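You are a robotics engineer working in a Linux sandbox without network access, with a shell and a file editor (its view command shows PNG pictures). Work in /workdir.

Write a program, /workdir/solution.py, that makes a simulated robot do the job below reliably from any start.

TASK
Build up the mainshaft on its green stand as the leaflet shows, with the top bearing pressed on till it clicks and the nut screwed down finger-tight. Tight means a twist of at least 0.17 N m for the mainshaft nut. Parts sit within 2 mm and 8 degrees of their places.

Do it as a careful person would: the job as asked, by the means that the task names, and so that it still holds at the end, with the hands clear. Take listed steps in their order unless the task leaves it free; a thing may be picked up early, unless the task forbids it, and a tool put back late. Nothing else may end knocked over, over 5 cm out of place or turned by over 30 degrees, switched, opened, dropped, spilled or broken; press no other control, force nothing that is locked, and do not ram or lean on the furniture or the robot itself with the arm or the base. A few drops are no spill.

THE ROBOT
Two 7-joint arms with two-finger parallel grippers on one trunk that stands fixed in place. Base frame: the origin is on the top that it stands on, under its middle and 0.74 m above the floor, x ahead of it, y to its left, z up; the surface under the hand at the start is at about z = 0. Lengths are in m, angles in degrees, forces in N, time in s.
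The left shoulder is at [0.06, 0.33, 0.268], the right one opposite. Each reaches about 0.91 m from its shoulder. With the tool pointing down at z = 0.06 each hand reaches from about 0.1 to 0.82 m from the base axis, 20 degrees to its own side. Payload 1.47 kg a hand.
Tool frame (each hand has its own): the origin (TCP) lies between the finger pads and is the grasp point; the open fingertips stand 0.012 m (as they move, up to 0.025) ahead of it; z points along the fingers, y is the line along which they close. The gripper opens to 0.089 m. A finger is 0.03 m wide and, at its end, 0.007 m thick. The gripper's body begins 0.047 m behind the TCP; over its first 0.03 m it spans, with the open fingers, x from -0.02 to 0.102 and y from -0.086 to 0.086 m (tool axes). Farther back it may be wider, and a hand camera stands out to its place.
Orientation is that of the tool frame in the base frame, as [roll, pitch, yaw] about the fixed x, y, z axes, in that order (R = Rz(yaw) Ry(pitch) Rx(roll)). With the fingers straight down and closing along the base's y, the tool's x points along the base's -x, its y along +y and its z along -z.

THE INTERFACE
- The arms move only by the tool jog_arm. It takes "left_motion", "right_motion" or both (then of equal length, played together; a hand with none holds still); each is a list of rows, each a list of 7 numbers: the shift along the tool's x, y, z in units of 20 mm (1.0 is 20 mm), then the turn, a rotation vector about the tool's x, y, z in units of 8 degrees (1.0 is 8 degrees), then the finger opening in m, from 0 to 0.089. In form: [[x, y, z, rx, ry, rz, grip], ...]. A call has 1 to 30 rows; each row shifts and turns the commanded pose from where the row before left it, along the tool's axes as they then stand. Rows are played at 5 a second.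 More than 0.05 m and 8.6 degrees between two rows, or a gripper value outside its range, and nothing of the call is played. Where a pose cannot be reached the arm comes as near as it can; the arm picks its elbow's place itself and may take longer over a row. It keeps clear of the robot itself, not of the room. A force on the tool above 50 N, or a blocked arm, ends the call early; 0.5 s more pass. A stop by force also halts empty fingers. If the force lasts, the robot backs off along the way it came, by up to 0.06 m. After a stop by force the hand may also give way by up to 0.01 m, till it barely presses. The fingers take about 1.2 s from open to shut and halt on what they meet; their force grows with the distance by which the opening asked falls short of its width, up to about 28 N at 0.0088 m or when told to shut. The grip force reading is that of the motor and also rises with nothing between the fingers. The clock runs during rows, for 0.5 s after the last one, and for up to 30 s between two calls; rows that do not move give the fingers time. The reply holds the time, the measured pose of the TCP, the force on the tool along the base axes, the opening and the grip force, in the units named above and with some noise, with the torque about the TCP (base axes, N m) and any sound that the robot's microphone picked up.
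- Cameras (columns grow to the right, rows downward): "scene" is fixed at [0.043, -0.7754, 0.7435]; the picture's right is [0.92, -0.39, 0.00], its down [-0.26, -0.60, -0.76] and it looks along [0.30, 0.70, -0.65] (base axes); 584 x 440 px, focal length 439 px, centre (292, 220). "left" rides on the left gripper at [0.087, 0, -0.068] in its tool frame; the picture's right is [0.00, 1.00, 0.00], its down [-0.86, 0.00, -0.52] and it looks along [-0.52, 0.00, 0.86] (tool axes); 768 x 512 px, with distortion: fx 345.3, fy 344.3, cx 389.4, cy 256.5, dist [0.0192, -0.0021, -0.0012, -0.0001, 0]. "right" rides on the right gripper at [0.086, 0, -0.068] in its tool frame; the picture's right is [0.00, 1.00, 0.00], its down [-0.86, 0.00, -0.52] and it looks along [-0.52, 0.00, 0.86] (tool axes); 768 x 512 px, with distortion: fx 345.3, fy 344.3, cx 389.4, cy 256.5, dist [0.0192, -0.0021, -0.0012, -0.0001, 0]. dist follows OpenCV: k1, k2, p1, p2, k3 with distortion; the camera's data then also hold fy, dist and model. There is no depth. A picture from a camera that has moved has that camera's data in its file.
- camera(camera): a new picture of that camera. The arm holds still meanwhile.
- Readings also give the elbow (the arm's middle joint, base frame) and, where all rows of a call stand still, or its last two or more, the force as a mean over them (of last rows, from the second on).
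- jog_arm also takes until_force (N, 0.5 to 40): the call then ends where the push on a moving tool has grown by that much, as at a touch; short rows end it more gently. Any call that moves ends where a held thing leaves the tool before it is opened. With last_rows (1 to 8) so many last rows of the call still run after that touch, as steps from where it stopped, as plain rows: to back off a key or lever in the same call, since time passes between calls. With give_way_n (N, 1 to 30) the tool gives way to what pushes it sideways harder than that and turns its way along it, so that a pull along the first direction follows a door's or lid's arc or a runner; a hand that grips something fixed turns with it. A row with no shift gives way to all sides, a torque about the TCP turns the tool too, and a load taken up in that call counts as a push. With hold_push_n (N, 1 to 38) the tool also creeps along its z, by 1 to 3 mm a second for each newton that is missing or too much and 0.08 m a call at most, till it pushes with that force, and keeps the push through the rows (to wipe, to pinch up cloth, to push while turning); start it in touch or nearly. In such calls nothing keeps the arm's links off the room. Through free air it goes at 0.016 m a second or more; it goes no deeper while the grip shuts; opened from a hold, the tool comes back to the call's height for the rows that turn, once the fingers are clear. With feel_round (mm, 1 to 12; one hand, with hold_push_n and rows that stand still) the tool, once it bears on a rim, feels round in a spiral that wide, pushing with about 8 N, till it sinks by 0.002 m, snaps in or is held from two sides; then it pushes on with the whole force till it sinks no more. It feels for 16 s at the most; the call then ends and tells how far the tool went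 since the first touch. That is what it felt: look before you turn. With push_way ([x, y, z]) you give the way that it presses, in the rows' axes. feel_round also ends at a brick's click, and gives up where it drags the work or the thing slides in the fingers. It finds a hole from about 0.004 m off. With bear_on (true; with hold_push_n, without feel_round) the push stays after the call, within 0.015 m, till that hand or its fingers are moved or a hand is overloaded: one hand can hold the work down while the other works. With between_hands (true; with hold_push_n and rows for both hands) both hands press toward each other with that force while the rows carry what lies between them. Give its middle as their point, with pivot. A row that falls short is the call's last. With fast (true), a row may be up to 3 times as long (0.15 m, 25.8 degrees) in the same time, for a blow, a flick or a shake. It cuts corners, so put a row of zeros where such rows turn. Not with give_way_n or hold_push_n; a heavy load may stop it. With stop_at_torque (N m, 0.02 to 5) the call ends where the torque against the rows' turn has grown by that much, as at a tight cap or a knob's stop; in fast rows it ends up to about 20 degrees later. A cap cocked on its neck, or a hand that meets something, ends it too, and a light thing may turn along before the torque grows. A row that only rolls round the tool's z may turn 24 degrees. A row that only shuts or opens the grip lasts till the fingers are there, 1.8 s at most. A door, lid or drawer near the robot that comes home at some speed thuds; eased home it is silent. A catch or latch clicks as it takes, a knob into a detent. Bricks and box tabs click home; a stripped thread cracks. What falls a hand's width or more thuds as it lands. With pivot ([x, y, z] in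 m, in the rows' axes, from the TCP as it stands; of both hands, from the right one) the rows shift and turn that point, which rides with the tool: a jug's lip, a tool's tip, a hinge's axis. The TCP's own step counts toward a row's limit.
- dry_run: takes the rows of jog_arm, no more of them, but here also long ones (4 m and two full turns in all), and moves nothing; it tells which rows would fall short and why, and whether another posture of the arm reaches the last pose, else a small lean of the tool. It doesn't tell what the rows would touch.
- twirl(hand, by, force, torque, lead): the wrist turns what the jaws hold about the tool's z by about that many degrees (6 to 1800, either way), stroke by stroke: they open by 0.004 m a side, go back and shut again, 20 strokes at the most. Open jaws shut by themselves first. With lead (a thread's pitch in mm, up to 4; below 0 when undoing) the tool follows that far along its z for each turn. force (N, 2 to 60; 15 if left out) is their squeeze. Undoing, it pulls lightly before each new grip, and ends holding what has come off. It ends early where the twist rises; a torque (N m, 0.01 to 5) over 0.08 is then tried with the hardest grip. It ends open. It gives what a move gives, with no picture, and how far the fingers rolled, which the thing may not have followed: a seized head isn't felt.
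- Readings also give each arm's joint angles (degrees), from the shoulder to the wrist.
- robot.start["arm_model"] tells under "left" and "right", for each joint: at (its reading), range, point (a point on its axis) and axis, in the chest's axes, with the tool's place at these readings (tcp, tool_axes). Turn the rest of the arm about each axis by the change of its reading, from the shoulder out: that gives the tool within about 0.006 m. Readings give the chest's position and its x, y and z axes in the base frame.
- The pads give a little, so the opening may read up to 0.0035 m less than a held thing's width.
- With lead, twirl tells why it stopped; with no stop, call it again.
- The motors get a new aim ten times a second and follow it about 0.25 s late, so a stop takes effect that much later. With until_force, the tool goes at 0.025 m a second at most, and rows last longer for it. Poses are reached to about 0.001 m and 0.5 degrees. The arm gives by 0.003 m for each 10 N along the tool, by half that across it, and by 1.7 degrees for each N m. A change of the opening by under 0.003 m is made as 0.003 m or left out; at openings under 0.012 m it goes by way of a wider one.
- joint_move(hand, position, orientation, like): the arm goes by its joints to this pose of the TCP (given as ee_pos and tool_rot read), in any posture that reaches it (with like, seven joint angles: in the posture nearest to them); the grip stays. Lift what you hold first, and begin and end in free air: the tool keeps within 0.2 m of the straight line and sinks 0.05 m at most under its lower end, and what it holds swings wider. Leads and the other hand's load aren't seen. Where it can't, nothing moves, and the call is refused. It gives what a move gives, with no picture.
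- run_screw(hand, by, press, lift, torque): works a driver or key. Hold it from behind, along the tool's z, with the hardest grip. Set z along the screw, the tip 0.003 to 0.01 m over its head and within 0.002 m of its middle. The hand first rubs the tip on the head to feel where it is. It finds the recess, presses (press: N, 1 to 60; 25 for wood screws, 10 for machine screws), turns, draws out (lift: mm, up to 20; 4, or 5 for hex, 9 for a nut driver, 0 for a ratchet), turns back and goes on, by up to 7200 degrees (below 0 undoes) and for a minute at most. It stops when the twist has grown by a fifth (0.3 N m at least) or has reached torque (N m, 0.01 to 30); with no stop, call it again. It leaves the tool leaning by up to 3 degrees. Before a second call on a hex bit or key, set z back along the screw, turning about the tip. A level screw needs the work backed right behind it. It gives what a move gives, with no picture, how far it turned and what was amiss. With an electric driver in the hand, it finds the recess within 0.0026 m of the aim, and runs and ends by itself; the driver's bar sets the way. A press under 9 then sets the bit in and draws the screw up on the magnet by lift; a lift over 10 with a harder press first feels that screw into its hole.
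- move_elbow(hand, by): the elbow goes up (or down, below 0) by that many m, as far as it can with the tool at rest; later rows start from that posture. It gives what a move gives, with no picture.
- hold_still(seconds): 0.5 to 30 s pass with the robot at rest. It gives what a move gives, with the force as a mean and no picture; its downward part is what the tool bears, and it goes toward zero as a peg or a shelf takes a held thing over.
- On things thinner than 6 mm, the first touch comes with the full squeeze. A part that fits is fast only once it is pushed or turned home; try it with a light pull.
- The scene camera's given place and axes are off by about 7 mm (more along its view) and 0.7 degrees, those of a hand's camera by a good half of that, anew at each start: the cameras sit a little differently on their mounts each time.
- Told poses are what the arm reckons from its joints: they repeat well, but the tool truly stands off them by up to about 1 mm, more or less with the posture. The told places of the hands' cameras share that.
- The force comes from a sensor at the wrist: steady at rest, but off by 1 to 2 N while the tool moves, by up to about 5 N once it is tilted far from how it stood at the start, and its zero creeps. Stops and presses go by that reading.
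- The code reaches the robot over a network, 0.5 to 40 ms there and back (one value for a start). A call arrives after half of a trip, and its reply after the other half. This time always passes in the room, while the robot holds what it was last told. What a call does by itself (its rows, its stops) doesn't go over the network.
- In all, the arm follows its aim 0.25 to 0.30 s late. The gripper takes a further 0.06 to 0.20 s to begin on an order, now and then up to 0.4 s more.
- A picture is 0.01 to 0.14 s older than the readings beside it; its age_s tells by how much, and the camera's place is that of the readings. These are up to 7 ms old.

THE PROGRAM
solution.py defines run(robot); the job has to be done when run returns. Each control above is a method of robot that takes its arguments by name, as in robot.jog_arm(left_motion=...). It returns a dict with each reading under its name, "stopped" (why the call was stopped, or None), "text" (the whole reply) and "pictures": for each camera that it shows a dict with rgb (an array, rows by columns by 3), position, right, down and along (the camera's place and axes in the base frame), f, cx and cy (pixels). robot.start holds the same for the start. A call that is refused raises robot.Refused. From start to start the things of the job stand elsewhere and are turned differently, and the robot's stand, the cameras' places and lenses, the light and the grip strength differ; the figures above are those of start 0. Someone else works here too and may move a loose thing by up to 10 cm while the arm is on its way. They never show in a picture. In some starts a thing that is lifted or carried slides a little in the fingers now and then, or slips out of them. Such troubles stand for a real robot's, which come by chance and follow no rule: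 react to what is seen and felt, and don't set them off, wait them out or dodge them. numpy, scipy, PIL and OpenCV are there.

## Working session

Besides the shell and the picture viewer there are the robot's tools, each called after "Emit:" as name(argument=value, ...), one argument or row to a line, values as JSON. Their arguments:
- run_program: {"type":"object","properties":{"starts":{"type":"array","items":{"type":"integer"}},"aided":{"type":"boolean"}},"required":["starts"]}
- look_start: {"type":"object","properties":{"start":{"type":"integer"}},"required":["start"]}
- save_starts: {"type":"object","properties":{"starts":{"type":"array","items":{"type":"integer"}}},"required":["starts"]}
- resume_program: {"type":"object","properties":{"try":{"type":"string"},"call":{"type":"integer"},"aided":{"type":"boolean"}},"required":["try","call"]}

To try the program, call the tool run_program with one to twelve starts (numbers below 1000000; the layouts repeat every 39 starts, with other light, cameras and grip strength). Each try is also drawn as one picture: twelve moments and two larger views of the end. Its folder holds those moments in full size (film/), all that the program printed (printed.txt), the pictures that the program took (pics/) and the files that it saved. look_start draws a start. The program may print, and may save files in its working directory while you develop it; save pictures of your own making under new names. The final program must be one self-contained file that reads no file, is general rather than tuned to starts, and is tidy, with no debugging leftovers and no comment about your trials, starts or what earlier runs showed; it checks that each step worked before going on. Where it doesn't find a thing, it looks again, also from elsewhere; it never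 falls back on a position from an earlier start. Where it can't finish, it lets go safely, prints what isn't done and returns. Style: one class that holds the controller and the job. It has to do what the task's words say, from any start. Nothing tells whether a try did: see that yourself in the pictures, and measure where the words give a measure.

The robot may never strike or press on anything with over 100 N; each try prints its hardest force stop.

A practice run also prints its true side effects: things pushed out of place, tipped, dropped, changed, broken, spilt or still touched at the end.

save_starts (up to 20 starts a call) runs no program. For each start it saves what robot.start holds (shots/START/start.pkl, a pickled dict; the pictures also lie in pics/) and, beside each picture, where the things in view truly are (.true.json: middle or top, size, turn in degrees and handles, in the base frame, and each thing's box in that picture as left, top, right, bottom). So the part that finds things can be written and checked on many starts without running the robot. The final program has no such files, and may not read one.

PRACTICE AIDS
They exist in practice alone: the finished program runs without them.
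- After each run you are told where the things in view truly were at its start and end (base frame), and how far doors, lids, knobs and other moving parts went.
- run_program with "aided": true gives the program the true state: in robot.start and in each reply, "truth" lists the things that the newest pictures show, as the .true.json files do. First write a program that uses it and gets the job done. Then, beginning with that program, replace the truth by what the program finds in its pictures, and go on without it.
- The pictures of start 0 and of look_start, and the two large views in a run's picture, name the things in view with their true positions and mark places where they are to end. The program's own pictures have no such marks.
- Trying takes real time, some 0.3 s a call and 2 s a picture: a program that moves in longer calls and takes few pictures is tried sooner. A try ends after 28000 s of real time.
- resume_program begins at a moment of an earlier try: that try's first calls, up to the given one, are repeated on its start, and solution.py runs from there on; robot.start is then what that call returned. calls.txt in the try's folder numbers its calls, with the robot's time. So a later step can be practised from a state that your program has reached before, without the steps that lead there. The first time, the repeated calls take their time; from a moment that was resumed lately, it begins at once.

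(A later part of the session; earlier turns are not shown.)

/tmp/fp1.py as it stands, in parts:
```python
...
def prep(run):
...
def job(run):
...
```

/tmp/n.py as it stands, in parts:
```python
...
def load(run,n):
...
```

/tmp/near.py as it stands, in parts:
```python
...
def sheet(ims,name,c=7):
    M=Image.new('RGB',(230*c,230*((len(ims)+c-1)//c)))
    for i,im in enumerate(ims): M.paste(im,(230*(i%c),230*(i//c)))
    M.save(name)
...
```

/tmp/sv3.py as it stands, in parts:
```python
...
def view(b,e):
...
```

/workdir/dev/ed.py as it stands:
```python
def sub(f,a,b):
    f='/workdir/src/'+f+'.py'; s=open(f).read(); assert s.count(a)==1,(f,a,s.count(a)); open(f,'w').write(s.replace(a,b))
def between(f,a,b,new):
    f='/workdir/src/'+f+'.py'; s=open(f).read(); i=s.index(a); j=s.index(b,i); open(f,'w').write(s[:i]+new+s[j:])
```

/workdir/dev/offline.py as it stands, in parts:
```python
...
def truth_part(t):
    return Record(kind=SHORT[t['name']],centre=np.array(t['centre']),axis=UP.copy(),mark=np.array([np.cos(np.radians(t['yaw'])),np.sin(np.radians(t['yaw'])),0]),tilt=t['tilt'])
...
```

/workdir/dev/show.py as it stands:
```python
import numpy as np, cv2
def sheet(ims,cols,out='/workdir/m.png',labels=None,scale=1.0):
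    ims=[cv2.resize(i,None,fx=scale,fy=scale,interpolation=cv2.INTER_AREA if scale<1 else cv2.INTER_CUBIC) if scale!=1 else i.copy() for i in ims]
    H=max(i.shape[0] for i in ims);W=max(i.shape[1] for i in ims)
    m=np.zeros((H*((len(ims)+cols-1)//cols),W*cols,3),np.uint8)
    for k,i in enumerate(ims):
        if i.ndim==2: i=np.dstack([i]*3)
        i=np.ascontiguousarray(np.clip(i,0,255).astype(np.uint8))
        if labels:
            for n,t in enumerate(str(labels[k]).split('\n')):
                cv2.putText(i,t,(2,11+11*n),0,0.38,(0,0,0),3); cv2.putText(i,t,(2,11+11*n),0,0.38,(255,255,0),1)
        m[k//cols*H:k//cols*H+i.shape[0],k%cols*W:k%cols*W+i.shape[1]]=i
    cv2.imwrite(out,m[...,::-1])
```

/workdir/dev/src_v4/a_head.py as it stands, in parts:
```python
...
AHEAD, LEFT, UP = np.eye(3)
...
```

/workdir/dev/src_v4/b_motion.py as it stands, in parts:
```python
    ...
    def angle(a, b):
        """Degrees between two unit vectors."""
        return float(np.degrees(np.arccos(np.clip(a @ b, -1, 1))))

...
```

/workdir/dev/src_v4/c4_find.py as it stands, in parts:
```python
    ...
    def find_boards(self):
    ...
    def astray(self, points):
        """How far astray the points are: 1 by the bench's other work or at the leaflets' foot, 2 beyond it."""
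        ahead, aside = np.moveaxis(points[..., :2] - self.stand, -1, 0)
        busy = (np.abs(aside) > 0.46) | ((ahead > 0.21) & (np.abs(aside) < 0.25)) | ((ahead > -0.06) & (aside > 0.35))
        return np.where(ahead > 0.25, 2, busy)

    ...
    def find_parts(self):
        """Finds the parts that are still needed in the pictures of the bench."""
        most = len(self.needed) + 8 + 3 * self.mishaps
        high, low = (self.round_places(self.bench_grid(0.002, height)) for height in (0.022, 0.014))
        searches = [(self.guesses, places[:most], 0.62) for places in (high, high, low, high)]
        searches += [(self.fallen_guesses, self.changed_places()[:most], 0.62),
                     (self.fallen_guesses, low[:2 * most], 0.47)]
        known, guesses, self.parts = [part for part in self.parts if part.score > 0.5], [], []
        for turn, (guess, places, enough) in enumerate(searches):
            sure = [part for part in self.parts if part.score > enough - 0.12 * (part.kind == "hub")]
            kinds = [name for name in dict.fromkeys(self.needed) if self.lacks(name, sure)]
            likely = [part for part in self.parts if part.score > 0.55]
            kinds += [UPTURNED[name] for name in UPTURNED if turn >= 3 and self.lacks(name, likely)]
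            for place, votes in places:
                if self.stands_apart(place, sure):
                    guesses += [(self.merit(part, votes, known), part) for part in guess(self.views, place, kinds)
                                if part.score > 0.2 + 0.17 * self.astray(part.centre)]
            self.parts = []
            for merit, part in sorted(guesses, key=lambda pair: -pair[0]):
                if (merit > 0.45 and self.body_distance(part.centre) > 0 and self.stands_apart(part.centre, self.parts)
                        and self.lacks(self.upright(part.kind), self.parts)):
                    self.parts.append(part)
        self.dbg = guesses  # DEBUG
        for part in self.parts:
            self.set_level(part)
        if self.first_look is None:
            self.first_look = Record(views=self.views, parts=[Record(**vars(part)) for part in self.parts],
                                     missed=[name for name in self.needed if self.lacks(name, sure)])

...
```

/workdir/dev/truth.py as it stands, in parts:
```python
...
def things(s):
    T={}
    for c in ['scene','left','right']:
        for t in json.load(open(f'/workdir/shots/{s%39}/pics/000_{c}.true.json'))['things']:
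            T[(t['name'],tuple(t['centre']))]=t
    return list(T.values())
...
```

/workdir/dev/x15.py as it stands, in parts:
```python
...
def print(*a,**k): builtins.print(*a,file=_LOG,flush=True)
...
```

Emit:
run_program(
  starts=[249,251,253,254,255,258,260,267,268,282,284,286],
)

```text
start 249: the program ran to its end; ended at 1360 s after 892 calls; force stops 0; side effects: none; picture: runs/067_start249/film.png
truly, at the start (base frame, m): copper thrust ring middle [0.229, -0.221, 0.019], turned -88.0 degrees; needle bearing middle [0.168, 0.038, 0.013], turned -133.0 degrees; red-ringed gear middle [0.421, 0.033, 0.022], turned -39.0 degrees; brass synchro ring middle [0.24, 0.02, 0.02], turned -57.0 degrees; synchro hub middle [0.189, -0.382, 0.017], turned -72.0 degrees; grooved shift sleeve middle [0.325, 0.02, 0.021], turned -35.0 degrees; brass synchro ring middle [0.317, -0.303, 0.02], turned -22.0 degrees; needle bearing middle [0.358, -0.403, 0.022], turned 38.0 degrees; blue-ringed gear middle [0.288, -0.528, 0.013], turned -4.0 degrees; yellow-ringed gear middle [0.233, 0.199, 0.018], turned -133.0 degrees; distance sleeve middle [0.11, 0.212, 0.006], turned 78.0 degrees; green-ringed gear middle [0.423, -0.113, 0.008], turned -173.0 degrees; black lock washer middle [0.325, 0.19, 0.019], turned 53.0 degrees; mainshaft bearing middle [0.159, -0.08, 0.007], turned 43.0 degrees; mainshaft nut middle [0.44, 0.2, 0.016], turned 32.0 degrees
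truly, at the end (base frame, m): red-ringed gear middle [0.28, -0.101, 0.071], turned -74.0 degrees; grooved shift sleeve middle [0.281, -0.1, 0.093], turned -48.0 degrees; brass synchro ring middle [0.28, -0.1, 0.105], turned 22.0 degrees; blue-ringed gear middle [0.28, -0.1, 0.115], turned -8.0 degrees; yellow-ringed gear middle [0.28, -0.1, 0.137], turned -149.0 degrees; distance sleeve middle [0.28, -0.1, 0.151], turned 115.0 degrees; green-ringed gear middle [0.28, -0.1, 0.165], turned -150.0 degrees; black lock washer middle [0.28, -0.1, 0.189], turned 47.0 degrees; mainshaft bearing middle [0.28, -0.1, 0.18], turned 51.0 degrees; mainshaft nut middle [0.28, -0.1, 0.197], turned -15.0 degrees; flange nut middle [0.29, 0.536, 0.082], turned -90.0 degrees; pump cover middle [0.29, 0.48, 0.069], turned -90.0 degrees; brass wear plate middle [0.29, 0.48, 0.055], turned -90.0 degrees; flange nut middle [0.29, 0.424, 0.082], turned -90.0 degrees
The grip on the yellow-ringed gear did not hold.
Mishap: the yellow-ringed gear is not where it was seen.
Mishap: the mainshaft bearing slipped out of the fingers.
The mainshaft is built up, with the bearing pressed home and the nut tight.

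start 251: the program ran to its end; ended at 1383 s after 914 calls; force stops 0; side effects: none; picture: runs/067_start251/film.png
truly, at the start (base frame, m): copper thrust ring middle [0.24, -0.12, 0.019], turned -90.0 degrees; needle bearing middle [0.437, 0.2, 0.022], turned 70.0 degrees; red-ringed gear middle [0.386, 0.019, 0.013], turned -18.0 degrees; brass synchro ring middle [0.247, 0.113, 0.02], turned -57.0 degrees; synchro hub middle [0.089, -0.065, 0.009], turned 68.0 degrees; grooved shift sleeve middle [0.155, 0.064, 0.012], turned -76.0 degrees; brass synchro ring middle [0.325, -0.205, 0.02], turned -24.0 degrees; needle bearing middle [0.357, -0.363, 0.015], turned 177.0 degrees; blue-ringed gear middle [0.441, -0.211, 0.022], turned 26.0 degrees; yellow-ringed gear middle [0.212, 0.216, 0.018], turned 80.0 degrees; distance sleeve middle [0.419, 0.289, 0.015], turned -98.0 degrees; green-ringed gear middle [0.417, -0.329, 0.017], turned 160.0 degrees; black lock washer middle [0.332, 0.283, 0.019], turned 53.0 degrees; mainshaft bearing middle [0.194, -0.218, 0.014], turned 175.0 degrees; mainshaft nut middle [0.46, -0.044, 0.007], turned -154.0 degrees; left gear board middle [0.332, 0.198, 0.009], turned -90.0 degrees
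truly, at the end (base frame, m): red-ringed gear middle [0.28, 0.0, 0.071], turned -42.0 degrees; brass synchro ring middle [0.281, 0.0, 0.105], turned -88.0 degrees; grooved shift sleeve middle [0.279, 0.0, 0.093], turned -61.0 degrees; blue-ringed gear middle [0.28, 0.0, 0.115], turned 51.0 degrees; yellow-ringed gear middle [0.28, 0.0, 0.137], turned 91.0 degrees; distance sleeve middle [0.28, 0.0, 0.151], turned -98.0 degrees; green-ringed gear middle [0.28, 0.0, 0.165], turned -151.0 degrees; black lock washer middle [0.28, 0.0, 0.189], turned 39.0 degrees; mainshaft bearing middle [0.28, 0.0, 0.18], turned -98.0 degrees; mainshaft nut middle [0.28, 0.0, 0.197], turned 174.0 degrees; pump cover middle [0.29, 0.58, 0.069], turned -90.0 degrees; flange nut middle [0.29, 0.524, 0.082], turned -90.0 degrees; pump gear middle [0.26, 0.41, 0.036], turned -90.0 degrees; wooden gear block middle [0.26, 0.41, 0.013], turned -90.0 degrees
The grip on the yellow-ringed gear did not hold.
Mishap: the mainshaft bearing slipped out of the fingers.
The mainshaft is built up, with the bearing pressed home and the nut tight.

start 253: the program ran to its end; ended at 1114 s after 731 calls; force stops 0; side effects: none; picture: runs/067_start253/film.png
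truly, at the start (base frame, m): copper thrust ring middle [0.19, -0.17, 0.019], turned -90.0 degrees; needle bearing middle [0.313, 0.18, 0.022], turned 160.0 degrees; red-ringed gear middle [0.101, 0.006, 0.013], turned 127.0 degrees; brass synchro ring middle [0.194, 0.07, 0.02], turned -59.0 degrees; synchro hub middle [0.342, -0.386, 0.016], turned -144.0 degrees; grooved shift sleeve middle [0.356, 0.026, 0.021], turned -82.0 degrees; brass synchro ring middle [0.275, -0.255, 0.02], turned -24.0 degrees; needle bearing middle [0.401, -0.114, 0.013], turned 137.0 degrees; blue-ringed gear middle [0.078, -0.212, 0.013], turned 176.0 degrees; yellow-ringed gear middle [0.1, 0.14, 0.009], turned 163.0 degrees; distance sleeve middle [0.13, -0.072, 0.006], turned -82.0 degrees; green-ringed gear middle [0.409, -0.297, 0.014], turned 8.0 degrees; black lock washer middle [0.284, 0.237, 0.019], turned 51.0 degrees; mainshaft bearing middle [0.24, -0.445, 0.007], turned 43.0 degrees; mainshaft nut middle [0.348, -0.058, 0.007], turned -130.0 degrees; left gear board middle [0.282, 0.152, 0.009], turned -92.0 degrees
truly, at the end (base frame, m): red-ringed gear middle [0.231, -0.05, 0.071], turned 76.0 degrees; brass synchro ring middle [0.23, -0.05, 0.105], turned -89.0 degrees; grooved shift sleeve middle [0.23, -0.05, 0.093], turned -95.0 degrees; blue-ringed gear middle [0.23, -0.051, 0.115], turned 116.0 degrees; yellow-ringed gear middle [0.23, -0.05, 0.137], turned 150.0 degrees; distance sleeve middle [0.231, -0.05, 0.151], turned -98.0 degrees; green-ringed gear middle [0.23, -0.05, 0.165], turned -30.0 degrees; black lock washer middle [0.23, -0.05, 0.189], turned 47.0 degrees; mainshaft bearing middle [0.23, -0.05, 0.18], turned 132.0 degrees; mainshaft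 nut middle [0.23, -0.05, 0.197], turned -103.0 degrees; pump cover middle [0.24, 0.53, 0.069], turned -90.0 degrees; brass wear plate middle [0.24, 0.53, 0.055], turned -90.0 degrees; flange nut middle [0.24, 0.474, 0.082], turned -90.0 degrees; pump gear middle [0.21, 0.36, 0.036], turned -90.0 degrees
The mainshaft is built up, with the bearing pressed home and the nut tight.

start 254: the program ran to its end; ended at 1090 s after 745 calls; force stops 0; side effects: none; picture: runs/067_start254/film.png
truly, at the start (base frame, m): copper thrust ring middle [0.25, -0.119, 0.019], turned -91.0 degrees; needle bearing middle [0.156, 0.017, 0.013], turned -27.0 degrees; red-ringed gear middle [0.334, 0.191, 0.022], turned 161.0 degrees; brass synchro ring middle [0.24, 0.12, 0.02], turned -57.0 degrees; synchro hub middle [0.371, -0.31, 0.018], turned 156.0 degrees; grooved shift sleeve middle [0.424, 0.089, 0.021], turned 42.0 degrees; brass synchro ring middle [0.334, -0.205, 0.02], turned -25.0 degrees; needle bearing middle [0.258, -0.414, 0.013], turned 37.0 degrees; blue-ringed gear middle [0.147, -0.057, 0.013], turned -146.0 degrees; yellow-ringed gear middle [0.13, 0.206, 0.009], turned -84.0 degrees; distance sleeve middle [0.38, 0.307, 0.015], turned 15.0 degrees; green-ringed gear middle [0.233, -0.327, 0.017], turned 58.0 degrees; black lock washer middle [0.325, 0.29, 0.019], turned 53.0 degrees; mainshaft bearing middle [0.146, -0.18, 0.007], turned 109.0 degrees; mainshaft nut middle [0.247, 0.316, 0.016], turned 136.0 degrees; left gear board middle [0.325, 0.205, 0.009], turned -90.0 degrees
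truly, at the end (base frame, m): red-ringed gear middle [0.281, 0.0, 0.071], turned 133.0 degrees; grooved shift sleeve middle [0.28, 0.0, 0.093], turned 12.0 degrees; brass synchro ring middle [0.28, 0.0, 0.105], turned 7.0 degrees; blue-ringed gear middle [0.28, 0.0, 0.115], turned -173.0 degrees; yellow-ringed gear middle [0.28, 0.0, 0.137], turned -30.0 degrees; distance sleeve middle [0.28, 0.0, 0.151], turned 9.0 degrees; green-ringed gear middle [0.28, 0.0, 0.165], turned 91.0 degrees; black lock washer middle [0.28, -0.001, 0.189], turned -20.0 degrees; mainshaft bearing middle [0.28, 0.0, 0.18], turned 105.0 degrees; mainshaft nut middle [0.28, 0.0, 0.197], turned 139.0 degrees; pump gear middle [0.26, 0.41, 0.036], turned -90.0 degrees; wooden gear block middle [0.26, 0.41, 0.013], turned -90.0 degrees
The mainshaft is built up, with the bearing pressed home and the nut tight.

start 255: the program ran to its end; ended at 1180 s after 791 calls; force stops 0; side effects: none; picture: runs/067_start255/film.png
truly, at the start (base frame, m): copper thrust ring middle [0.24, -0.02, 0.019], turned -90.0 degrees; needle bearing middle [0.089, 0.162, 0.013], turned 120.0 degrees; brass synchro ring middle [0.24, 0.22, 0.02], turned -57.0 degrees; synchro hub middle [0.256, -0.181, 0.018], turned 154.0 degrees; grooved shift sleeve middle [0.362, 0.118, 0.012], turned -19.0 degrees; brass synchro ring middle [0.325, -0.105, 0.02], turned -24.0 degrees; needle bearing middle [0.132, -0.209, 0.013], turned 171.0 degrees; blue-ringed gear middle [0.369, -0.187, 0.022], turned -176.0 degrees; yellow-ringed gear middle [0.4, 0.218, 0.018], turned 120.0 degrees; distance sleeve middle [0.123, 0.222, 0.006], turned -2.0 degrees; green-ringed gear middle [0.142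, 0.089, 0.008], turned -117.0 degrees; black lock washer middle [0.325, 0.39, 0.019], turned 53.0 degrees; mainshaft bearing middle [0.28, -0.325, 0.007], turned 20.0 degrees; mainshaft nut middle [0.366, 0.049, 0.007], turned 9.0 degrees; mainshaft leaflet middle [0.605, 0.067, 0.133], turned -87.0 degrees; left gear board middle [0.325, 0.305, 0.009], turned -90.0 degrees
truly, at the end (base frame, m): red-ringed gear middle [0.28, 0.1, 0.071], turned 25.0 degrees; brass synchro ring middle [0.281, 0.101, 0.105], turned -85.0 degrees; grooved shift sleeve middle [0.28, 0.1, 0.093], turned -54.0 degrees; blue-ringed gear middle [0.281, 0.1, 0.115], turned -145.0 degrees; yellow-ringed gear middle [0.28, 0.1, 0.137], turned 90.0 degrees; distance sleeve middle [0.28, 0.101, 0.151], turned 58.0 degrees; green-ringed gear middle [0.28, 0.1, 0.165], turned -152.0 degrees; black lock washer middle [0.28, 0.1, 0.189], turned 0.0 degrees; mainshaft bearing middle [0.28, 0.1, 0.18], turned 36.0 degrees; mainshaft nut middle [0.28, 0.1, 0.197], turned -23.0 degrees; pump cover middle [0.29, 0.68, 0.069], turned -90.0 degrees; brass wear plate middle [0.29, 0.68, 0.055], turned -90.0 degrees; pump gear middle [0.26, 0.51, 0.036], turned -90.0 degrees; wooden gear block middle [0.26, 0.51, 0.013], turned -90.0 degrees
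The shift sleeve does not sit right and is taken off again.
The mainshaft is built up, with the bearing pressed home and the nut tight.

start 258: the program ran to its end; ended at 1210 s after 799 calls; force stops 0; side effects: none; picture: runs/067_start258/film.png
truly, at the start (base frame, m): copper thrust ring middle [0.244, -0.061, 0.019], turned -89.0 degrees; needle bearing middle [0.38, 0.077, 0.013], turned 111.0 degrees; red-ringed gear middle [0.438, 0.199, 0.022], turned 100.0 degrees; brass synchro ring middle [0.24, 0.17, 0.02], turned -57.0 degrees; synchro hub middle [0.149, 0.089, 0.009], turned 28.0 degrees; grooved shift sleeve middle [0.325, 0.17, 0.021], turned -35.0 degrees; brass synchro ring middle [0.33, -0.145, 0.02], turned -23.0 degrees; needle bearing middle [0.316, -0.282, 0.018], turned -109.0 degrees; blue-ringed gear middle [0.147, -0.034, 0.013], turned 87.0 degrees; yellow-ringed gear middle [0.413, 0.339, 0.018], turned -6.0 degrees; distance sleeve middle [0.231, 0.25, 0.015], turned -171.0 degrees; green-ringed gear middle [0.378, -0.258, 0.017], turned -28.0 degrees; black lock washer middle [0.325, 0.34, 0.019], turned 53.0 degrees; mainshaft bearing middle [0.332, -0.049, 0.016], turned 11.0 degrees
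truly, at the end (base frame, m): copper thrust ring middle [0.28, 0.05, 0.056], turned -87.0 degrees; red-ringed gear middle [0.281, 0.05, 0.071], turned 97.0 degrees; brass synchro ring middle [0.28, 0.05, 0.105], turned -65.0 degrees; grooved shift sleeve middle [0.281, 0.051, 0.093], turned -28.0 degrees; brass synchro ring middle [0.281, 0.051, 0.081], turned 9.0 degrees; blue-ringed gear middle [0.28, 0.05, 0.115], turned 116.0 degrees; yellow-ringed gear middle [0.28, 0.05, 0.137], turned -31.0 degrees; distance sleeve middle [0.28, 0.05, 0.151], turned 80.0 degrees; green-ringed gear middle [0.28, 0.05, 0.165], turned 31.0 degrees; black lock washer middle [0.28, 0.05, 0.189], turned -5.0 degrees; mainshaft bearing middle [0.28, 0.05, 0.18], turned 22.0 degrees; pump gear middle [0.26, 0.46, 0.036], turned -90.0 degrees; wooden gear block middle [0.26, 0.46, 0.013], turned -90.0 degrees
Mishap: the needle bearing is not where it was seen.
The mainshaft is built up, with the bearing pressed home and the nut tight.

start 260: the program ran to its end; ended at 1554 s after 998 calls; force stops 0; side effects: none; picture: runs/067_start260/film.png
truly, at the start (base frame, m): copper thrust ring middle [0.211, -0.08, 0.019], turned -95.0 degrees; needle bearing middle [0.404, 0.13, 0.018], turned 56.0 degrees; red-ringed gear middle [0.388, 0.206, 0.022], turned 24.0 degrees; brass synchro ring middle [0.19, 0.17, 0.02], turned -57.0 degrees; synchro hub middle [0.397, -0.219, 0.018], turned 145.0 degrees; grooved shift sleeve middle [0.275, 0.17, 0.021], turned -35.0 degrees; brass synchro ring middle [0.288, -0.172, 0.02], turned -29.0 degrees; needle bearing middle [0.322, -0.311, 0.018], turned 136.0 degrees; blue-ringed gear middle [0.17, -0.193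, 0.022], turned -40.0 degrees; yellow-ringed gear middle [0.119, 0.025, 0.009], turned -86.0 degrees; green-ringed gear middle [0.3, -0.066, 0.017], turned 57.0 degrees; black lock washer middle [0.275, 0.34, 0.019], turned 53.0 degrees; mainshaft bearing middle [0.113, -0.09, 0.007], turned 101.0 degrees; mainshaft nut middle [0.34, 0.03, 0.007], turned -176.0 degrees; left gear board middle [0.275, 0.255, 0.009], turned -90.0 degrees; mainshaft leaflet middle [0.573, 0.067, 0.133], turned -90.0 degrees
truly, at the end (base frame, m): red-ringed gear middle [0.231, 0.051, 0.071], turned -14.0 degrees; brass synchro ring middle [0.23, 0.05, 0.105], turned -74.0 degrees; grooved shift sleeve middle [0.23, 0.051, 0.093], turned -48.0 degrees; blue-ringed gear middle [0.23, 0.05, 0.115], turned -89.0 degrees; yellow-ringed gear middle [0.23, 0.05, 0.137], turned -149.0 degrees; distance sleeve middle [0.23, 0.05, 0.151], turned -62.0 degrees; green-ringed gear middle [0.23, 0.05, 0.165], turned 90.0 degrees; black lock washer middle [0.23, 0.05, 0.189], turned 0.0 degrees; mainshaft bearing middle [0.23, 0.05, 0.18], turned 143.0 degrees; mainshaft nut middle [0.23, 0.05, 0.197], turned 145.0 degrees; flange nut middle [0.24, 0.686, 0.082], turned -90.0 degrees; pump cover middle [0.24, 0.63, 0.069], turned -90.0 degrees; flange nut middle [0.24, 0.574, 0.082], turned -90.0 degrees; brass wear plate middle [0.24, 0.63, 0.055], turned -90.0 degrees; pump gear middle [0.21, 0.46, 0.036], turned -90.0 degrees; wooden gear block middle [0.21, 0.46, 0.013], turned -90.0 degrees
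Mishap: the synchro hub slipped out of the fingers.
The shift sleeve does not sit right and is taken off again.
The blue-ringed gear does not sit right and is taken off again.
Mishap: no way was found to the distance sleeve.
The mainshaft is built up, with the bearing pressed home and the nut tight.

start 267: the program ran to its end; ended at 1135 s after 762 calls; force stops 0; side effects: none; picture: runs/067_start267/film.png
truly, at the start (base frame, m): copper thrust ring middle [0.24, -0.52, 0.019], turned -90.0 degrees; needle bearing middle [0.377, -0.424, 0.013], turned 114.0 degrees; red-ringed gear middle [0.16, -0.135, 0.022], turned -106.0 degrees; brass synchro ring middle [0.179, -0.297, 0.02], turned -52.0 degrees; synchro hub middle [0.202, -0.804, 0.009], turned 25.0 degrees; grooved shift sleeve middle [0.109, -0.478, 0.012], turned -45.0 degrees; brass synchro ring middle [0.325, -0.605, 0.02], turned -24.0 degrees; needle bearing middle [0.318, -0.706, 0.022], turned 32.0 degrees; blue-ringed gear middle [0.12, -0.709, 0.013], turned 147.0 degrees; yellow-ringed gear middle [0.306, -0.246, 0.018], turned 96.0 degrees; distance sleeve middle [0.444, -0.274, 0.006], turned 174.0 degrees; green-ringed gear middle [0.437, -0.434, 0.008], turned -97.0 degrees; black lock washer middle [0.249, -0.12, 0.019], turned 58.0 degrees; mainshaft bearing middle [0.141, -0.609, 0.007], turned 72.0 degrees; mainshaft nut middle [0.355, -0.159, 0.016], turned -149.0 degrees; flange nut middle [0.29, 0.124, 0.082], turned -90.0 degrees
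truly, at the end (base frame, m): red-ringed gear middle [0.281, -0.4, 0.071], turned 163.0 degrees; grooved shift sleeve middle [0.28, -0.4, 0.093], turned 12.0 degrees; yellow-ringed gear middle [0.28, -0.4, 0.137], turned 31.0 degrees; distance sleeve middle [0.28, -0.4, 0.151], turned 64.0 degrees; green-ringed gear middle [0.28, -0.4, 0.165], turned -28.0 degrees; black lock washer middle [0.281, -0.4, 0.189], turned -6.0 degrees; mainshaft bearing middle [0.28, -0.4, 0.18], turned 127.0 degrees; mainshaft nut middle [0.28, -0.4, 0.197], turned -114.0 degrees; pump cover middle [0.29, 0.18, 0.069], turned -90.0 degrees; brass wear plate middle [0.29, 0.18, 0.055], turned -90.0 degrees; right gear board middle [0.325, -0.605, 0.009], turned -90.0 degrees; oil pump leaflet middle [0.619, 0.18, 0.133], turned -90.0 degrees
Mishap: the needle bearing is not where it was seen.
The mainshaft is built up, with the bearing pressed home and the nut tight.

start 268: the program ran to its end; ended at 1173 s after 814 calls; force stops 0; side effects: none; picture: runs/067_start268/film.png
truly, at the start (base frame, m): copper thrust ring middle [0.264, -0.536, 0.019], turned -93.0 degrees; needle bearing middle [0.316, -0.317, 0.022], turned 75.0 degrees; red-ringed gear middle [0.41, -0.377, 0.013], turned 156.0 degrees; brass synchro ring middle [0.24, -0.28, 0.02], turned -57.0 degrees; synchro hub middle [0.173, -0.457, 0.009], turned -177.0 degrees; grooved shift sleeve middle [0.256, -0.153, 0.021], turned 87.0 degrees; brass synchro ring middle [0.345, -0.626, 0.02], turned -27.0 degrees; needle bearing middle [0.227, -0.636, 0.022], turned 86.0 degrees; blue-ringed gear middle [0.437, -0.705, 0.022], turned -164.0 degrees; yellow-ringed gear middle [0.082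, -0.093, 0.009], turned 22.0 degrees; distance sleeve middle [0.458, -0.186, 0.012], turned 133.0 degrees; green-ringed gear middle [0.454, -0.458, 0.008], turned -127.0 degrees; black lock washer middle [0.325, -0.11, 0.019], turned 53.0 degrees; mainshaft bearing middle [0.052, -0.626, 0.007], turned -19.0 degrees; mainshaft nut middle [0.372, -0.277, 0.016], turned -169.0 degrees; flange nut middle [0.29, 0.124, 0.082], turned -90.0 degrees
truly, at the end (base frame, m): red-ringed gear middle [0.28, -0.401, 0.071], turned 153.0 degrees; brass synchro ring middle [0.279, -0.401, 0.105], turned -94.0 degrees; grooved shift sleeve middle [0.28, -0.4, 0.093], turned -9.0 degrees; brass synchro ring middle [0.28, -0.401, 0.081], turned -8.0 degrees; blue-ringed gear middle [0.279, -0.401, 0.115], turned -139.0 degrees; yellow-ringed gear middle [0.28, -0.4, 0.137], turned 31.0 degrees; distance sleeve middle [0.28, -0.4, 0.151], turned 71.0 degrees; green-ringed gear middle [0.28, -0.4, 0.165], turned -32.0 degrees; black lock washer middle [0.281, -0.4, 0.189], turned 2.0 degrees; mainshaft bearing middle [0.28, -0.4, 0.18], turned 52.0 degrees; mainshaft nut middle [0.28, -0.4, 0.197], turned -114.0 degrees; right gear board middle [0.345, -0.626, 0.009], turned -93.0 degrees; oil pump leaflet middle [0.619, 0.18, 0.133], turned -90.0 degrees
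Mishap: the shaft's tip was not found.
The shift sleeve does not sit right and is taken off again.
The mainshaft is built up, with the bearing pressed home and the nut tight.

start 282: the program ran to its end; ended at 1155 s after 750 calls; force stops 0; side effects: none; picture: runs/067_start282/film.png
truly, at the start (base frame, m): copper thrust ring middle [0.19, -0.47, 0.019], turned -90.0 degrees; needle bearing middle [0.318, -0.24, 0.022], turned -85.0 degrees; red-ringed gear middle [0.36, -0.145, 0.022], turned -68.0 degrees; brass synchro ring middle [0.19, -0.23, 0.02], turned -57.0 degrees; synchro hub middle [0.186, -0.73, 0.009], turned 0.0 degrees; grooved shift sleeve middle [0.0, -0.195, 0.012], turned -107.0 degrees; brass synchro ring middle [0.275, -0.555, 0.02], turned -24.0 degrees; needle bearing middle [0.386, -0.628, 0.022], turned -82.0 degrees; blue-ringed gear middle [0.277, -0.455, 0.022], turned 1.0 degrees; yellow-ringed gear middle [0.327, -0.349, 0.009], turned 92.0 degrees; distance sleeve middle [0.191, -0.025, 0.015], turned -137.0 degrees; green-ringed gear middle [0.4, -0.373, 0.008], turned -174.0 degrees; black lock washer middle [0.275, -0.06, 0.019], turned 53.0 degrees; mainshaft bearing middle [0.068, -0.711, 0.007], turned -100.0 degrees; mainshaft nut middle [0.458, -0.076, 0.007], turned -72.0 degrees; pump gear middle [0.21, 0.06, 0.036], turned -90.0 degrees
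truly, at the end (base frame, m): red-ringed gear middle [0.231, -0.35, 0.071], turned -113.0 degrees; brass synchro ring middle [0.23, -0.35, 0.105], turned -106.0 degrees; grooved shift sleeve middle [0.23, -0.349, 0.093], turned -35.0 degrees; blue-ringed gear middle [0.23, -0.35, 0.115], turned -29.0 degrees; yellow-ringed gear middle [0.23, -0.35, 0.137], turned 148.0 degrees; distance sleeve middle [0.23, -0.35, 0.151], turned -122.0 degrees; black lock washer middle [0.231, -0.35, 0.189], turned 22.0 degrees; mainshaft nut middle [0.23, -0.35, 0.197], turned 1.0 degrees; pump cover middle [0.24, 0.23, 0.069], turned -90.0 degrees; right gear board middle [0.275, -0.555, 0.009], turned -90.0 degrees; oil pump leaflet middle [0.569, 0.23, 0.133], turned -90.0 degrees
Mishap: no way was found to put the shift sleeve down.
The mainshaft is built up, with the bearing pressed home and the nut tight.

start 284: the program ran to its end; ended at 2008 s after 1311 calls; force stops 0; side effects: none; picture: runs/067_start284/film.png
truly, at the start (base frame, m): copper thrust ring middle [0.24, -0.12, 0.019], turned -90.0 degrees; needle bearing middle [0.114, 0.207, 0.013], turned 123.0 degrees; red-ringed gear middle [0.361, 0.208, 0.022], turned -120.0 degrees; brass synchro ring middle [0.261, 0.12, 0.02], turned -55.0 degrees; synchro hub middle [0.153, 0.073, 0.009], turned 47.0 degrees; grooved shift sleeve middle [0.136, -0.061, 0.012], turned 33.0 degrees; brass synchro ring middle [0.325, -0.205, 0.02], turned -24.0 degrees; needle bearing middle [0.417, -0.146, 0.022], turned 111.0 degrees; blue-ringed gear middle [0.434, -0.214, 0.022], turned 67.0 degrees; yellow-ringed gear middle [0.438, -0.002, 0.009], turned -35.0 degrees; green-ringed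 gear middle [0.356, 0.028, 0.008], turned -61.0 degrees; black lock washer middle [0.339, 0.293, 0.019], turned 55.0 degrees; mainshaft bearing middle [0.063, -0.244, 0.007], turned -80.0 degrees; mainshaft nut middle [0.479, 0.292, 0.012], turned -78.0 degrees; left gear board middle [0.343, 0.208, 0.009], turned -88.0 degrees; mainshaft leaflet middle [0.603, -0.012, 0.133], turned -88.0 degrees
truly, at the end (base frame, m): yellow-ringed gear middle [0.28, 0.0, 0.137], turned -30.0 degrees; green-ringed gear middle [0.28, 0.0, 0.165], turned -147.0 degrees; black lock washer middle [0.28, -0.001, 0.189], turned -36.0 degrees; mainshaft bearing middle [0.28, 0.0, 0.18], turned 170.0 degrees; pump gear middle [0.26, 0.41, 0.036], turned -90.0 degrees; wooden gear block middle [0.26, 0.41, 0.013], turned -90.0 degrees
The shift sleeve does not sit right and is taken off again.
Mishap: the distance sleeve is not where it was seen.
The grip on the mainshaft nut did not hold.
The grip on the mainshaft nut did not hold.
The grip on the mainshaft nut did not hold.
The grip on the mainshaft nut did not hold.
Mishap: the mainshaft nut is not where it was seen.
Mishap: the mainshaft nut is not where it was seen.
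Mishap: no way was found to the mainshaft nut.
Mishap: the mainshaft nut is not where it was seen.
The grip on the mainshaft nut did not hold.
Mishap: the mainshaft nut is not where it was seen.
Mishap: no way was found to the mainshaft nut.
Mishap: no way was found to the mainshaft nut.
Not done: mainshaft nut.

start 286: the program ran to its end; ended at 1910 s after 1144 calls; force stops 0; side effects: none; picture: runs/067_start286/film.png
truly, at the start (base frame, m): copper thrust ring middle [0.24, -0.22, 0.019], turned -90.0 degrees; red-ringed gear middle [0.416, 0.186, 0.022], turned 126.0 degrees; brass synchro ring middle [0.24, 0.02, 0.02], turned -57.0 degrees; synchro hub middle [0.149, -0.095, 0.009], turned -91.0 degrees; grooved shift sleeve middle [0.43, -0.114, 0.012], turned 31.0 degrees; brass synchro ring middle [0.325, -0.305, 0.02], turned -24.0 degrees; needle bearing middle [0.13, -0.39, 0.013], turned 175.0 degrees; blue-ringed gear middle [0.274, -0.4, 0.022], turned -35.0 degrees; yellow-ringed gear middle [0.331, 0.105, 0.018], turned 104.0 degrees; distance sleeve middle [0.337, -0.005, 0.015], turned -39.0 degrees; green-ringed gear middle [0.316, -0.184, 0.017], turned 32.0 degrees; black lock washer middle [0.325, 0.19, 0.019], turned 53.0 degrees; mainshaft bearing middle [0.402, -0.483, 0.007], turned -176.0 degrees; mainshaft nut middle [0.145, 0.055, 0.007], turned 20.0 degrees; mainshaft leaflet middle [0.6, -0.053, 0.133], turned -90.0 degrees; left gear board middle [0.325, 0.105, 0.009], turned -90.0 degrees
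truly, at the end (base frame, m): red-ringed gear middle [0.28, -0.099, 0.071], turned 105.0 degrees; brass synchro ring middle [0.28, -0.1, 0.105], turned -83.0 degrees; grooved shift sleeve middle [0.281, -0.1, 0.093], turned 131.0 degrees; blue-ringed gear middle [0.28, -0.1, 0.115], turned 24.0 degrees; yellow-ringed gear middle [0.28, -0.1, 0.137], turned 89.0 degrees; distance sleeve middle [0.28, -0.1, 0.151], turned -39.0 degrees; green-ringed gear middle [0.28, -0.1, 0.165], turned 32.0 degrees; black lock washer middle [0.281, -0.1, 0.189], turned 40.0 degrees; mainshaft bearing middle [0.28, -0.1, 0.18], turned -105.0 degrees; mainshaft nut middle [0.28, -0.1, 0.197], turned 56.0 degrees; flange nut middle [0.29, 0.536, 0.082], turned -90.0 degrees; pump cover middle [0.29, 0.48, 0.069], turned -90.0 degrees; brass wear plate middle [0.29, 0.48, 0.055], turned -90.0 degrees; flange nut middle [0.29, 0.424, 0.082], turned -90.0 degrees
Mishap: the brass synchro ring slipped out of the fingers.
The brass synchro ring does not sit right and is taken off again.
The shift sleeve does not sit right and is taken off again.
Mishap: the needle bearing slipped out of the fingers.
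Mishap: the needle bearing is not where it was seen.
The grip on the mainshaft nut did not hold.
Mishap: the mainshaft nut is not where it was seen.
The mainshaft is built up, with the bearing pressed home and the nut tight.
```

View /workdir/runs/067_start284/film.png

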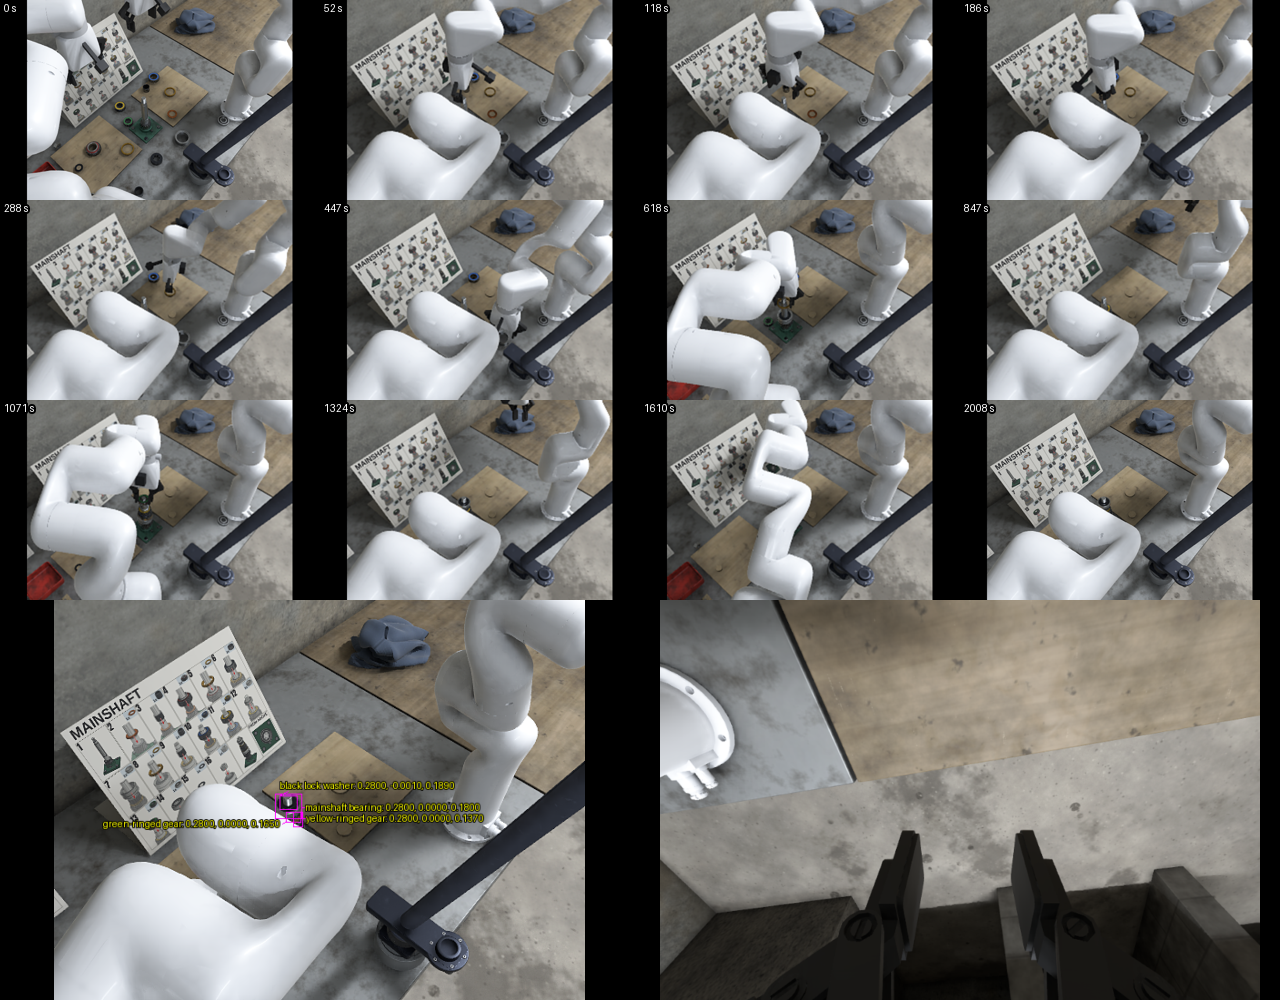

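```bash
cd /workdir; cat /tmp/low.py; python - <<'E'
import json,glob
run='067_start284'
T={int(l.split()[0]):float(l.split()[1]) for l in open(f'runs/{run}/calls.txt')}
out=[]
for f in sorted(glob.glob(f'runs/{run}/pics/*.json'),key=lambda f:int(f.split('/')[-1].split('_')[0])):
    n=int(f.split('/')[-1].split('_')[0]); d=json.load(open(f))
    if n in T and T[n]>1050 and d['position'][2]<0.235: out.append('%d%s %.0fs %s'%(n,f.split('_')[-1][0],T[n],[round(v*1000) for v in d['position']]))
print('\n'.join(out))
E
```

```text
import sys,glob,json,numpy as np,cv2; sys.path.insert(0,'/workdir/dev')
from show import sheet
run,t0,t1=sys.argv[1],float(sys.argv[2]),float(sys.argv[3]); step=int(sys.argv[4]) if len(sys.argv)>4 else 1
T={int(l.split()[0]):float(l.split()[1]) for l in open(f'/workdir/runs/{run}/calls.txt')}
ims=[];labs=[]
fs=sorted(glob.glob(f'/workdir/runs/{run}/pics/*.json'),key=lambda f:int(f.split('/')[-1].split('_')[0]))
for f in fs:
    n=int(f.split('/')[-1].split('_')[0]); d=json.load(open(f))
    if 'scene' in f or n not in T or not t0<T[n]<t1 or 'position' not in d or d['position'][2]>0.19: continue
    R=np.array([d['right'],d['down'],d['along']]); G=np.array([[0.0, 1.0, 0.0], [-0.857, 0.0, -0.515], [-0.515, 0.0, 0.857]])
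    A=R.T@G; tcp=np.array(d['position'])-A@np.array([0.087,0,-0.068])
    im=cv2.imread(f[:-4]+'png')[...,::-1]; ims.append(cv2.resize(im[130:480,215:565],(165,165),interpolation=cv2.INTER_AREA)); labs.append('%d %s t%.0f\n%.0f %.0f %.0f'%(n,f.split('_')[-1][0],T[n],*tcp*1000))
print(len(ims)); sheet(ims[::step][:56],8,labels=labs[::step][:56])
778l 1067s [336, 260, 184]
780l 1068s [335, 262, 149]
823l 1114s [466, 30, 152]
825l 1126s [462, 30, 118]
884r 1201s [62, -104, 111]
886r 1204s [62, -116, 80]
940l 1285s [412, 338, 189]
942l 1285s [412, 338, 148]
970r 1327s [346, 34, 223]
972r 1331s [331, 35, 191]
985l 1345s [365, 34, 222]
987l 1348s [355, 36, 190]
999r 1367s [369, 34, 222]
1001r 1368s [354, 34, 190]
1013l 1415s [345, 36, 223]
1015l 1416s [333, 39, 190]
1028r 1436s [368, 35, 222]
1069l 1529s [231, 62, 152]
1164l 1739s [367, -222, 187]
1172r 1746s [428, -231, 222]
1223l 1810s [244, 291, 221]
1225l 1814s [238, 307, 191]
1229l 1818s [234, 272, 216]
1231l 1850s [233, 285, 185]
1240l 1865s [233, 316, 222]
1244l 1872s [228, 302, 222]
1248l 1877s [231, 318, 222]
```

```bash
cd /workdir; cat > /tmp/f284.py <<'E'
import sys,json; sys.path.insert(0,'/tmp')
from fp1 import *
run='067_start284'
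ims=[];labs=[]
for n in (970,972,985,987,999,1001,1013,1015,1028,1069,1164,1172,1223,1225,1229,1231,1240,1248):
    f=glob.glob(f'/workdir/runs/{run}/pics/{n:03d}_*.png')[0]; ims.append(cv2.resize(cv2.imread(f)[60:500,165:605,::-1],(200,200),interpolation=cv2.INTER_AREA)); labs.append(str(n))
sheet(ims,6,labels=labs)
print(job(run))
E
python /tmp/f284.py
```

```text
067_start284 28s n=15
    ok  shift [136.3 -61.8  12. ] t0 0.61
    ok  spacer [218.6 331.   12.6] t25 0.59
    ok  hub [152.5  73.5   9. ] t0 0.51
    BAD nut [575.7 418.6  10.9] t25 0.56 missed []
    top fallen: 
```

View /workdir/m.png

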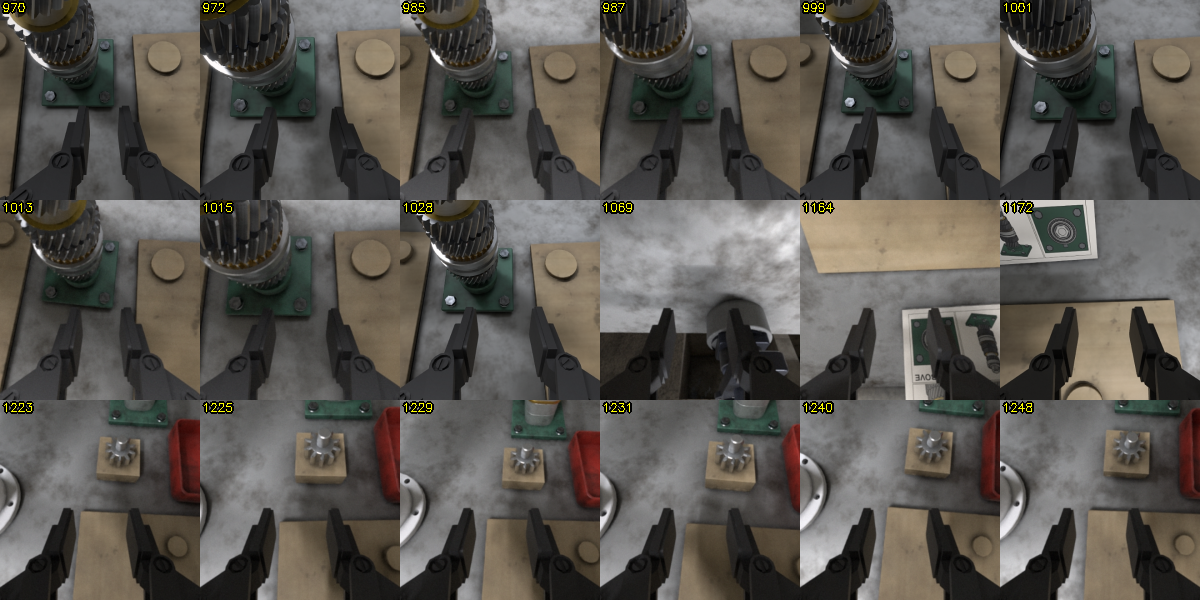

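```bash
cd /workdir; python - <<'E'
import sys; sys.path.insert(0,'dev')
from ed import *
sub('c4_find','''            sure = [part for part in self.parts if part.score > enough - 0.12 * (part.kind == "hub")]
''','''            sure = [part for part in self.parts
                    if part.score > enough - 0.12 * (part.kind == "hub") and self.plausible(part, enough)]
''')
E
git diff --stat 2>/dev/null | tail -1
cp dev/src_v4/c4_find.py src/c4_find.py
cat > /tmp/g284.py <<'E'
import sys,json; sys.path.insert(0,'/tmp')
from fp1 import *
def groups(run,t0):
    T={int(l.split()[0]):float(l.split()[1]) for l in open(f'/workdir/runs/{run}/calls.txt')}; G=[]; last=-99
    for f in sorted(glob.glob(f'/workdir/runs/{run}/pics/*.json'),key=lambda f:int(f.split('/')[-1].split('_')[0])):
        n=int(f.split('/')[-1].split('_')[0]); d=json.load(open(f)); h=f.split('_')[-1][:-5]
        if h=='scene' or n not in T or T[n]<t0 or not 0.235<d['position'][2]<0.31: continue
        if T[n]-last>22: G.append([])
        last=T[n]; G[-1].append((n,T[n],h,d,f))
    return [g for g in G if len(g)>8]
def later(a):
    run,t0,k,true=a; cv2.setNumThreads(1)
    b=prep(run); first=b.views; b.stack_top=0.19
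    T=[truth_part(t) for t in things(int(run.split('start')[-1])) if t['name'] in SHORT and 'nut' not in t['name']]
    b.first_look=Record(views=first,parts=T,missed=['nut']); b.needed=['nut']; b.mishaps=k+1
    b.views=[view(b,e) for e in groups(run,t0)[k]]; t=time.time(); b.find_boards(); b.find_parts()
    L=[]
    for m,p in sorted(b.dbg,key=lambda x:-x[0]):
        if all(np.linalg.norm(p.centre-q.centre)>0.015 for _,q in L): L.append((m,p))
    return '%s k%d %d views %.0fs\n    '%(run,k,len(b.views),time.time()-t)+'\n    '.join('%s %s t%.0f s%.2f m%.2f a%d %s'%('TRUE' if np.linalg.norm(p.centre-true)<0.01 else '    ',(p.centre*1000).round(),b.angle(p.axis,UP),p.score,m,b.astray(p.centre),np.round(getattr(p,'raw',0),3).tolist()) for i,(m,p) in enumerate(L) if i<6 or np.linalg.norm(p.centre-true)<0.01)
if __name__=='__main__':
    print([(g[0][0],g[-1][0],len(g)) for g in groups('067_start284',1290)])
    for o in Pool(2).imap(later,[('067_start284',1290,k,np.array([.479,.292,.012])) for k in (0,1,2,3)]): print(o,flush=True)
E
time python /tmp/g284.py
```

```text
[(1031, 1055, 12), (1057, 1098, 15), (1101, 1155, 24), (1157, 1216, 21), (1251, 1286, 16)]
067_start284 k0 12 views 60s
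         [502. 274.  13.] t101 s0.34 m0.69 a0 [0.344, 0.0, 0.0]
         [ 453. -223.   24.] t94 s0.23 m0.58 a0 [0.234, 0.0, 0.0]
         [240. -37.  22.] t87 s0.29 m0.54 a0 [0.288, 0.0, 0.0]
         [14. 95.  7.] t0 s0.30 m0.52 a0 [0.304, 0.0, 0.0]
         [451. 140.  20.] t60 s0.23 m0.43 a0 [0.29, 0.059, 0.0]
         [333. 462.  14.] t83 s0.39 m0.33 a1 [0.391, 0.0, 0.0]
067_start284 k1 15 views 65s
         [-27. 423.  13.] t96 s0.36 m0.71 a0 [0.356, 0.0, 0.0]
    TRUE [479. 293.  13.] t90 s0.47 m0.69 a0 [0.473, 0.0, 0.0]
         [-70. 227.   9.] t83 s0.25 m0.60 a0 [0.293, 0.041, 0.0]
         [-16. 436.  12.] t98 s0.21 m0.56 a0 [0.214, 0.0, 0.0]
         [325.  37.  22.] t94 s0.24 m0.50 a0 [0.253, 0.014, 0.0]
         [ 198. -102.   22.] t101 s0.21 m0.41 a0 [0.373, 0.165, 0.0]
067_start284 k2 24 views 106s
         [ 462. -226.   13.] t78 s0.30 m0.65 a0 [0.298, 0.0, 0.0]
         [ 452. -149.   23.] t101 s0.27 m0.62 a0 [0.267, 0.0, 0.0]
    TRUE [481. 287.   9.] t100 s0.24 m0.59 a0 [0.245, 0.0, 0.0]
         [-13. -60.   8.] t94 s0.24 m0.59 a0 [0.243, 0.0, 0.0]
         [108.  50.   8.] t90 s0.21 m0.56 a0 [0.213, 0.0, 0.0]
         [327. 491.  16.] t80 s0.47 m0.50 a1 [0.474, 0.0, 0.0]
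067_start284 k3 21 views 107s
    TRUE [480. 293.  13.] t82 s0.49 m0.68 a0 [0.485, 0.0, 0.0]
         [  67. -273.   14.] t101 s0.31 m0.66 a0 [0.313, 0.0, 0.0]
         [ 453. -223.   20.] t79 s0.25 m0.60 a0 [0.245, 0.0, 0.0]
         [ 453. -268.   20.] t79 s0.24 m0.59 a0 [0.237, 0.0, 0.0]
         [132. -69.   9.] t91 s0.20 m0.55 a0 [0.201, 0.0, 0.0]
         [ 453. -149.   18.] t102 s0.29 m0.49 a0 [0.291, 0.0, 0.0]
real	2m53.141s
user	5m38.529s
sys	0m2.798s
```

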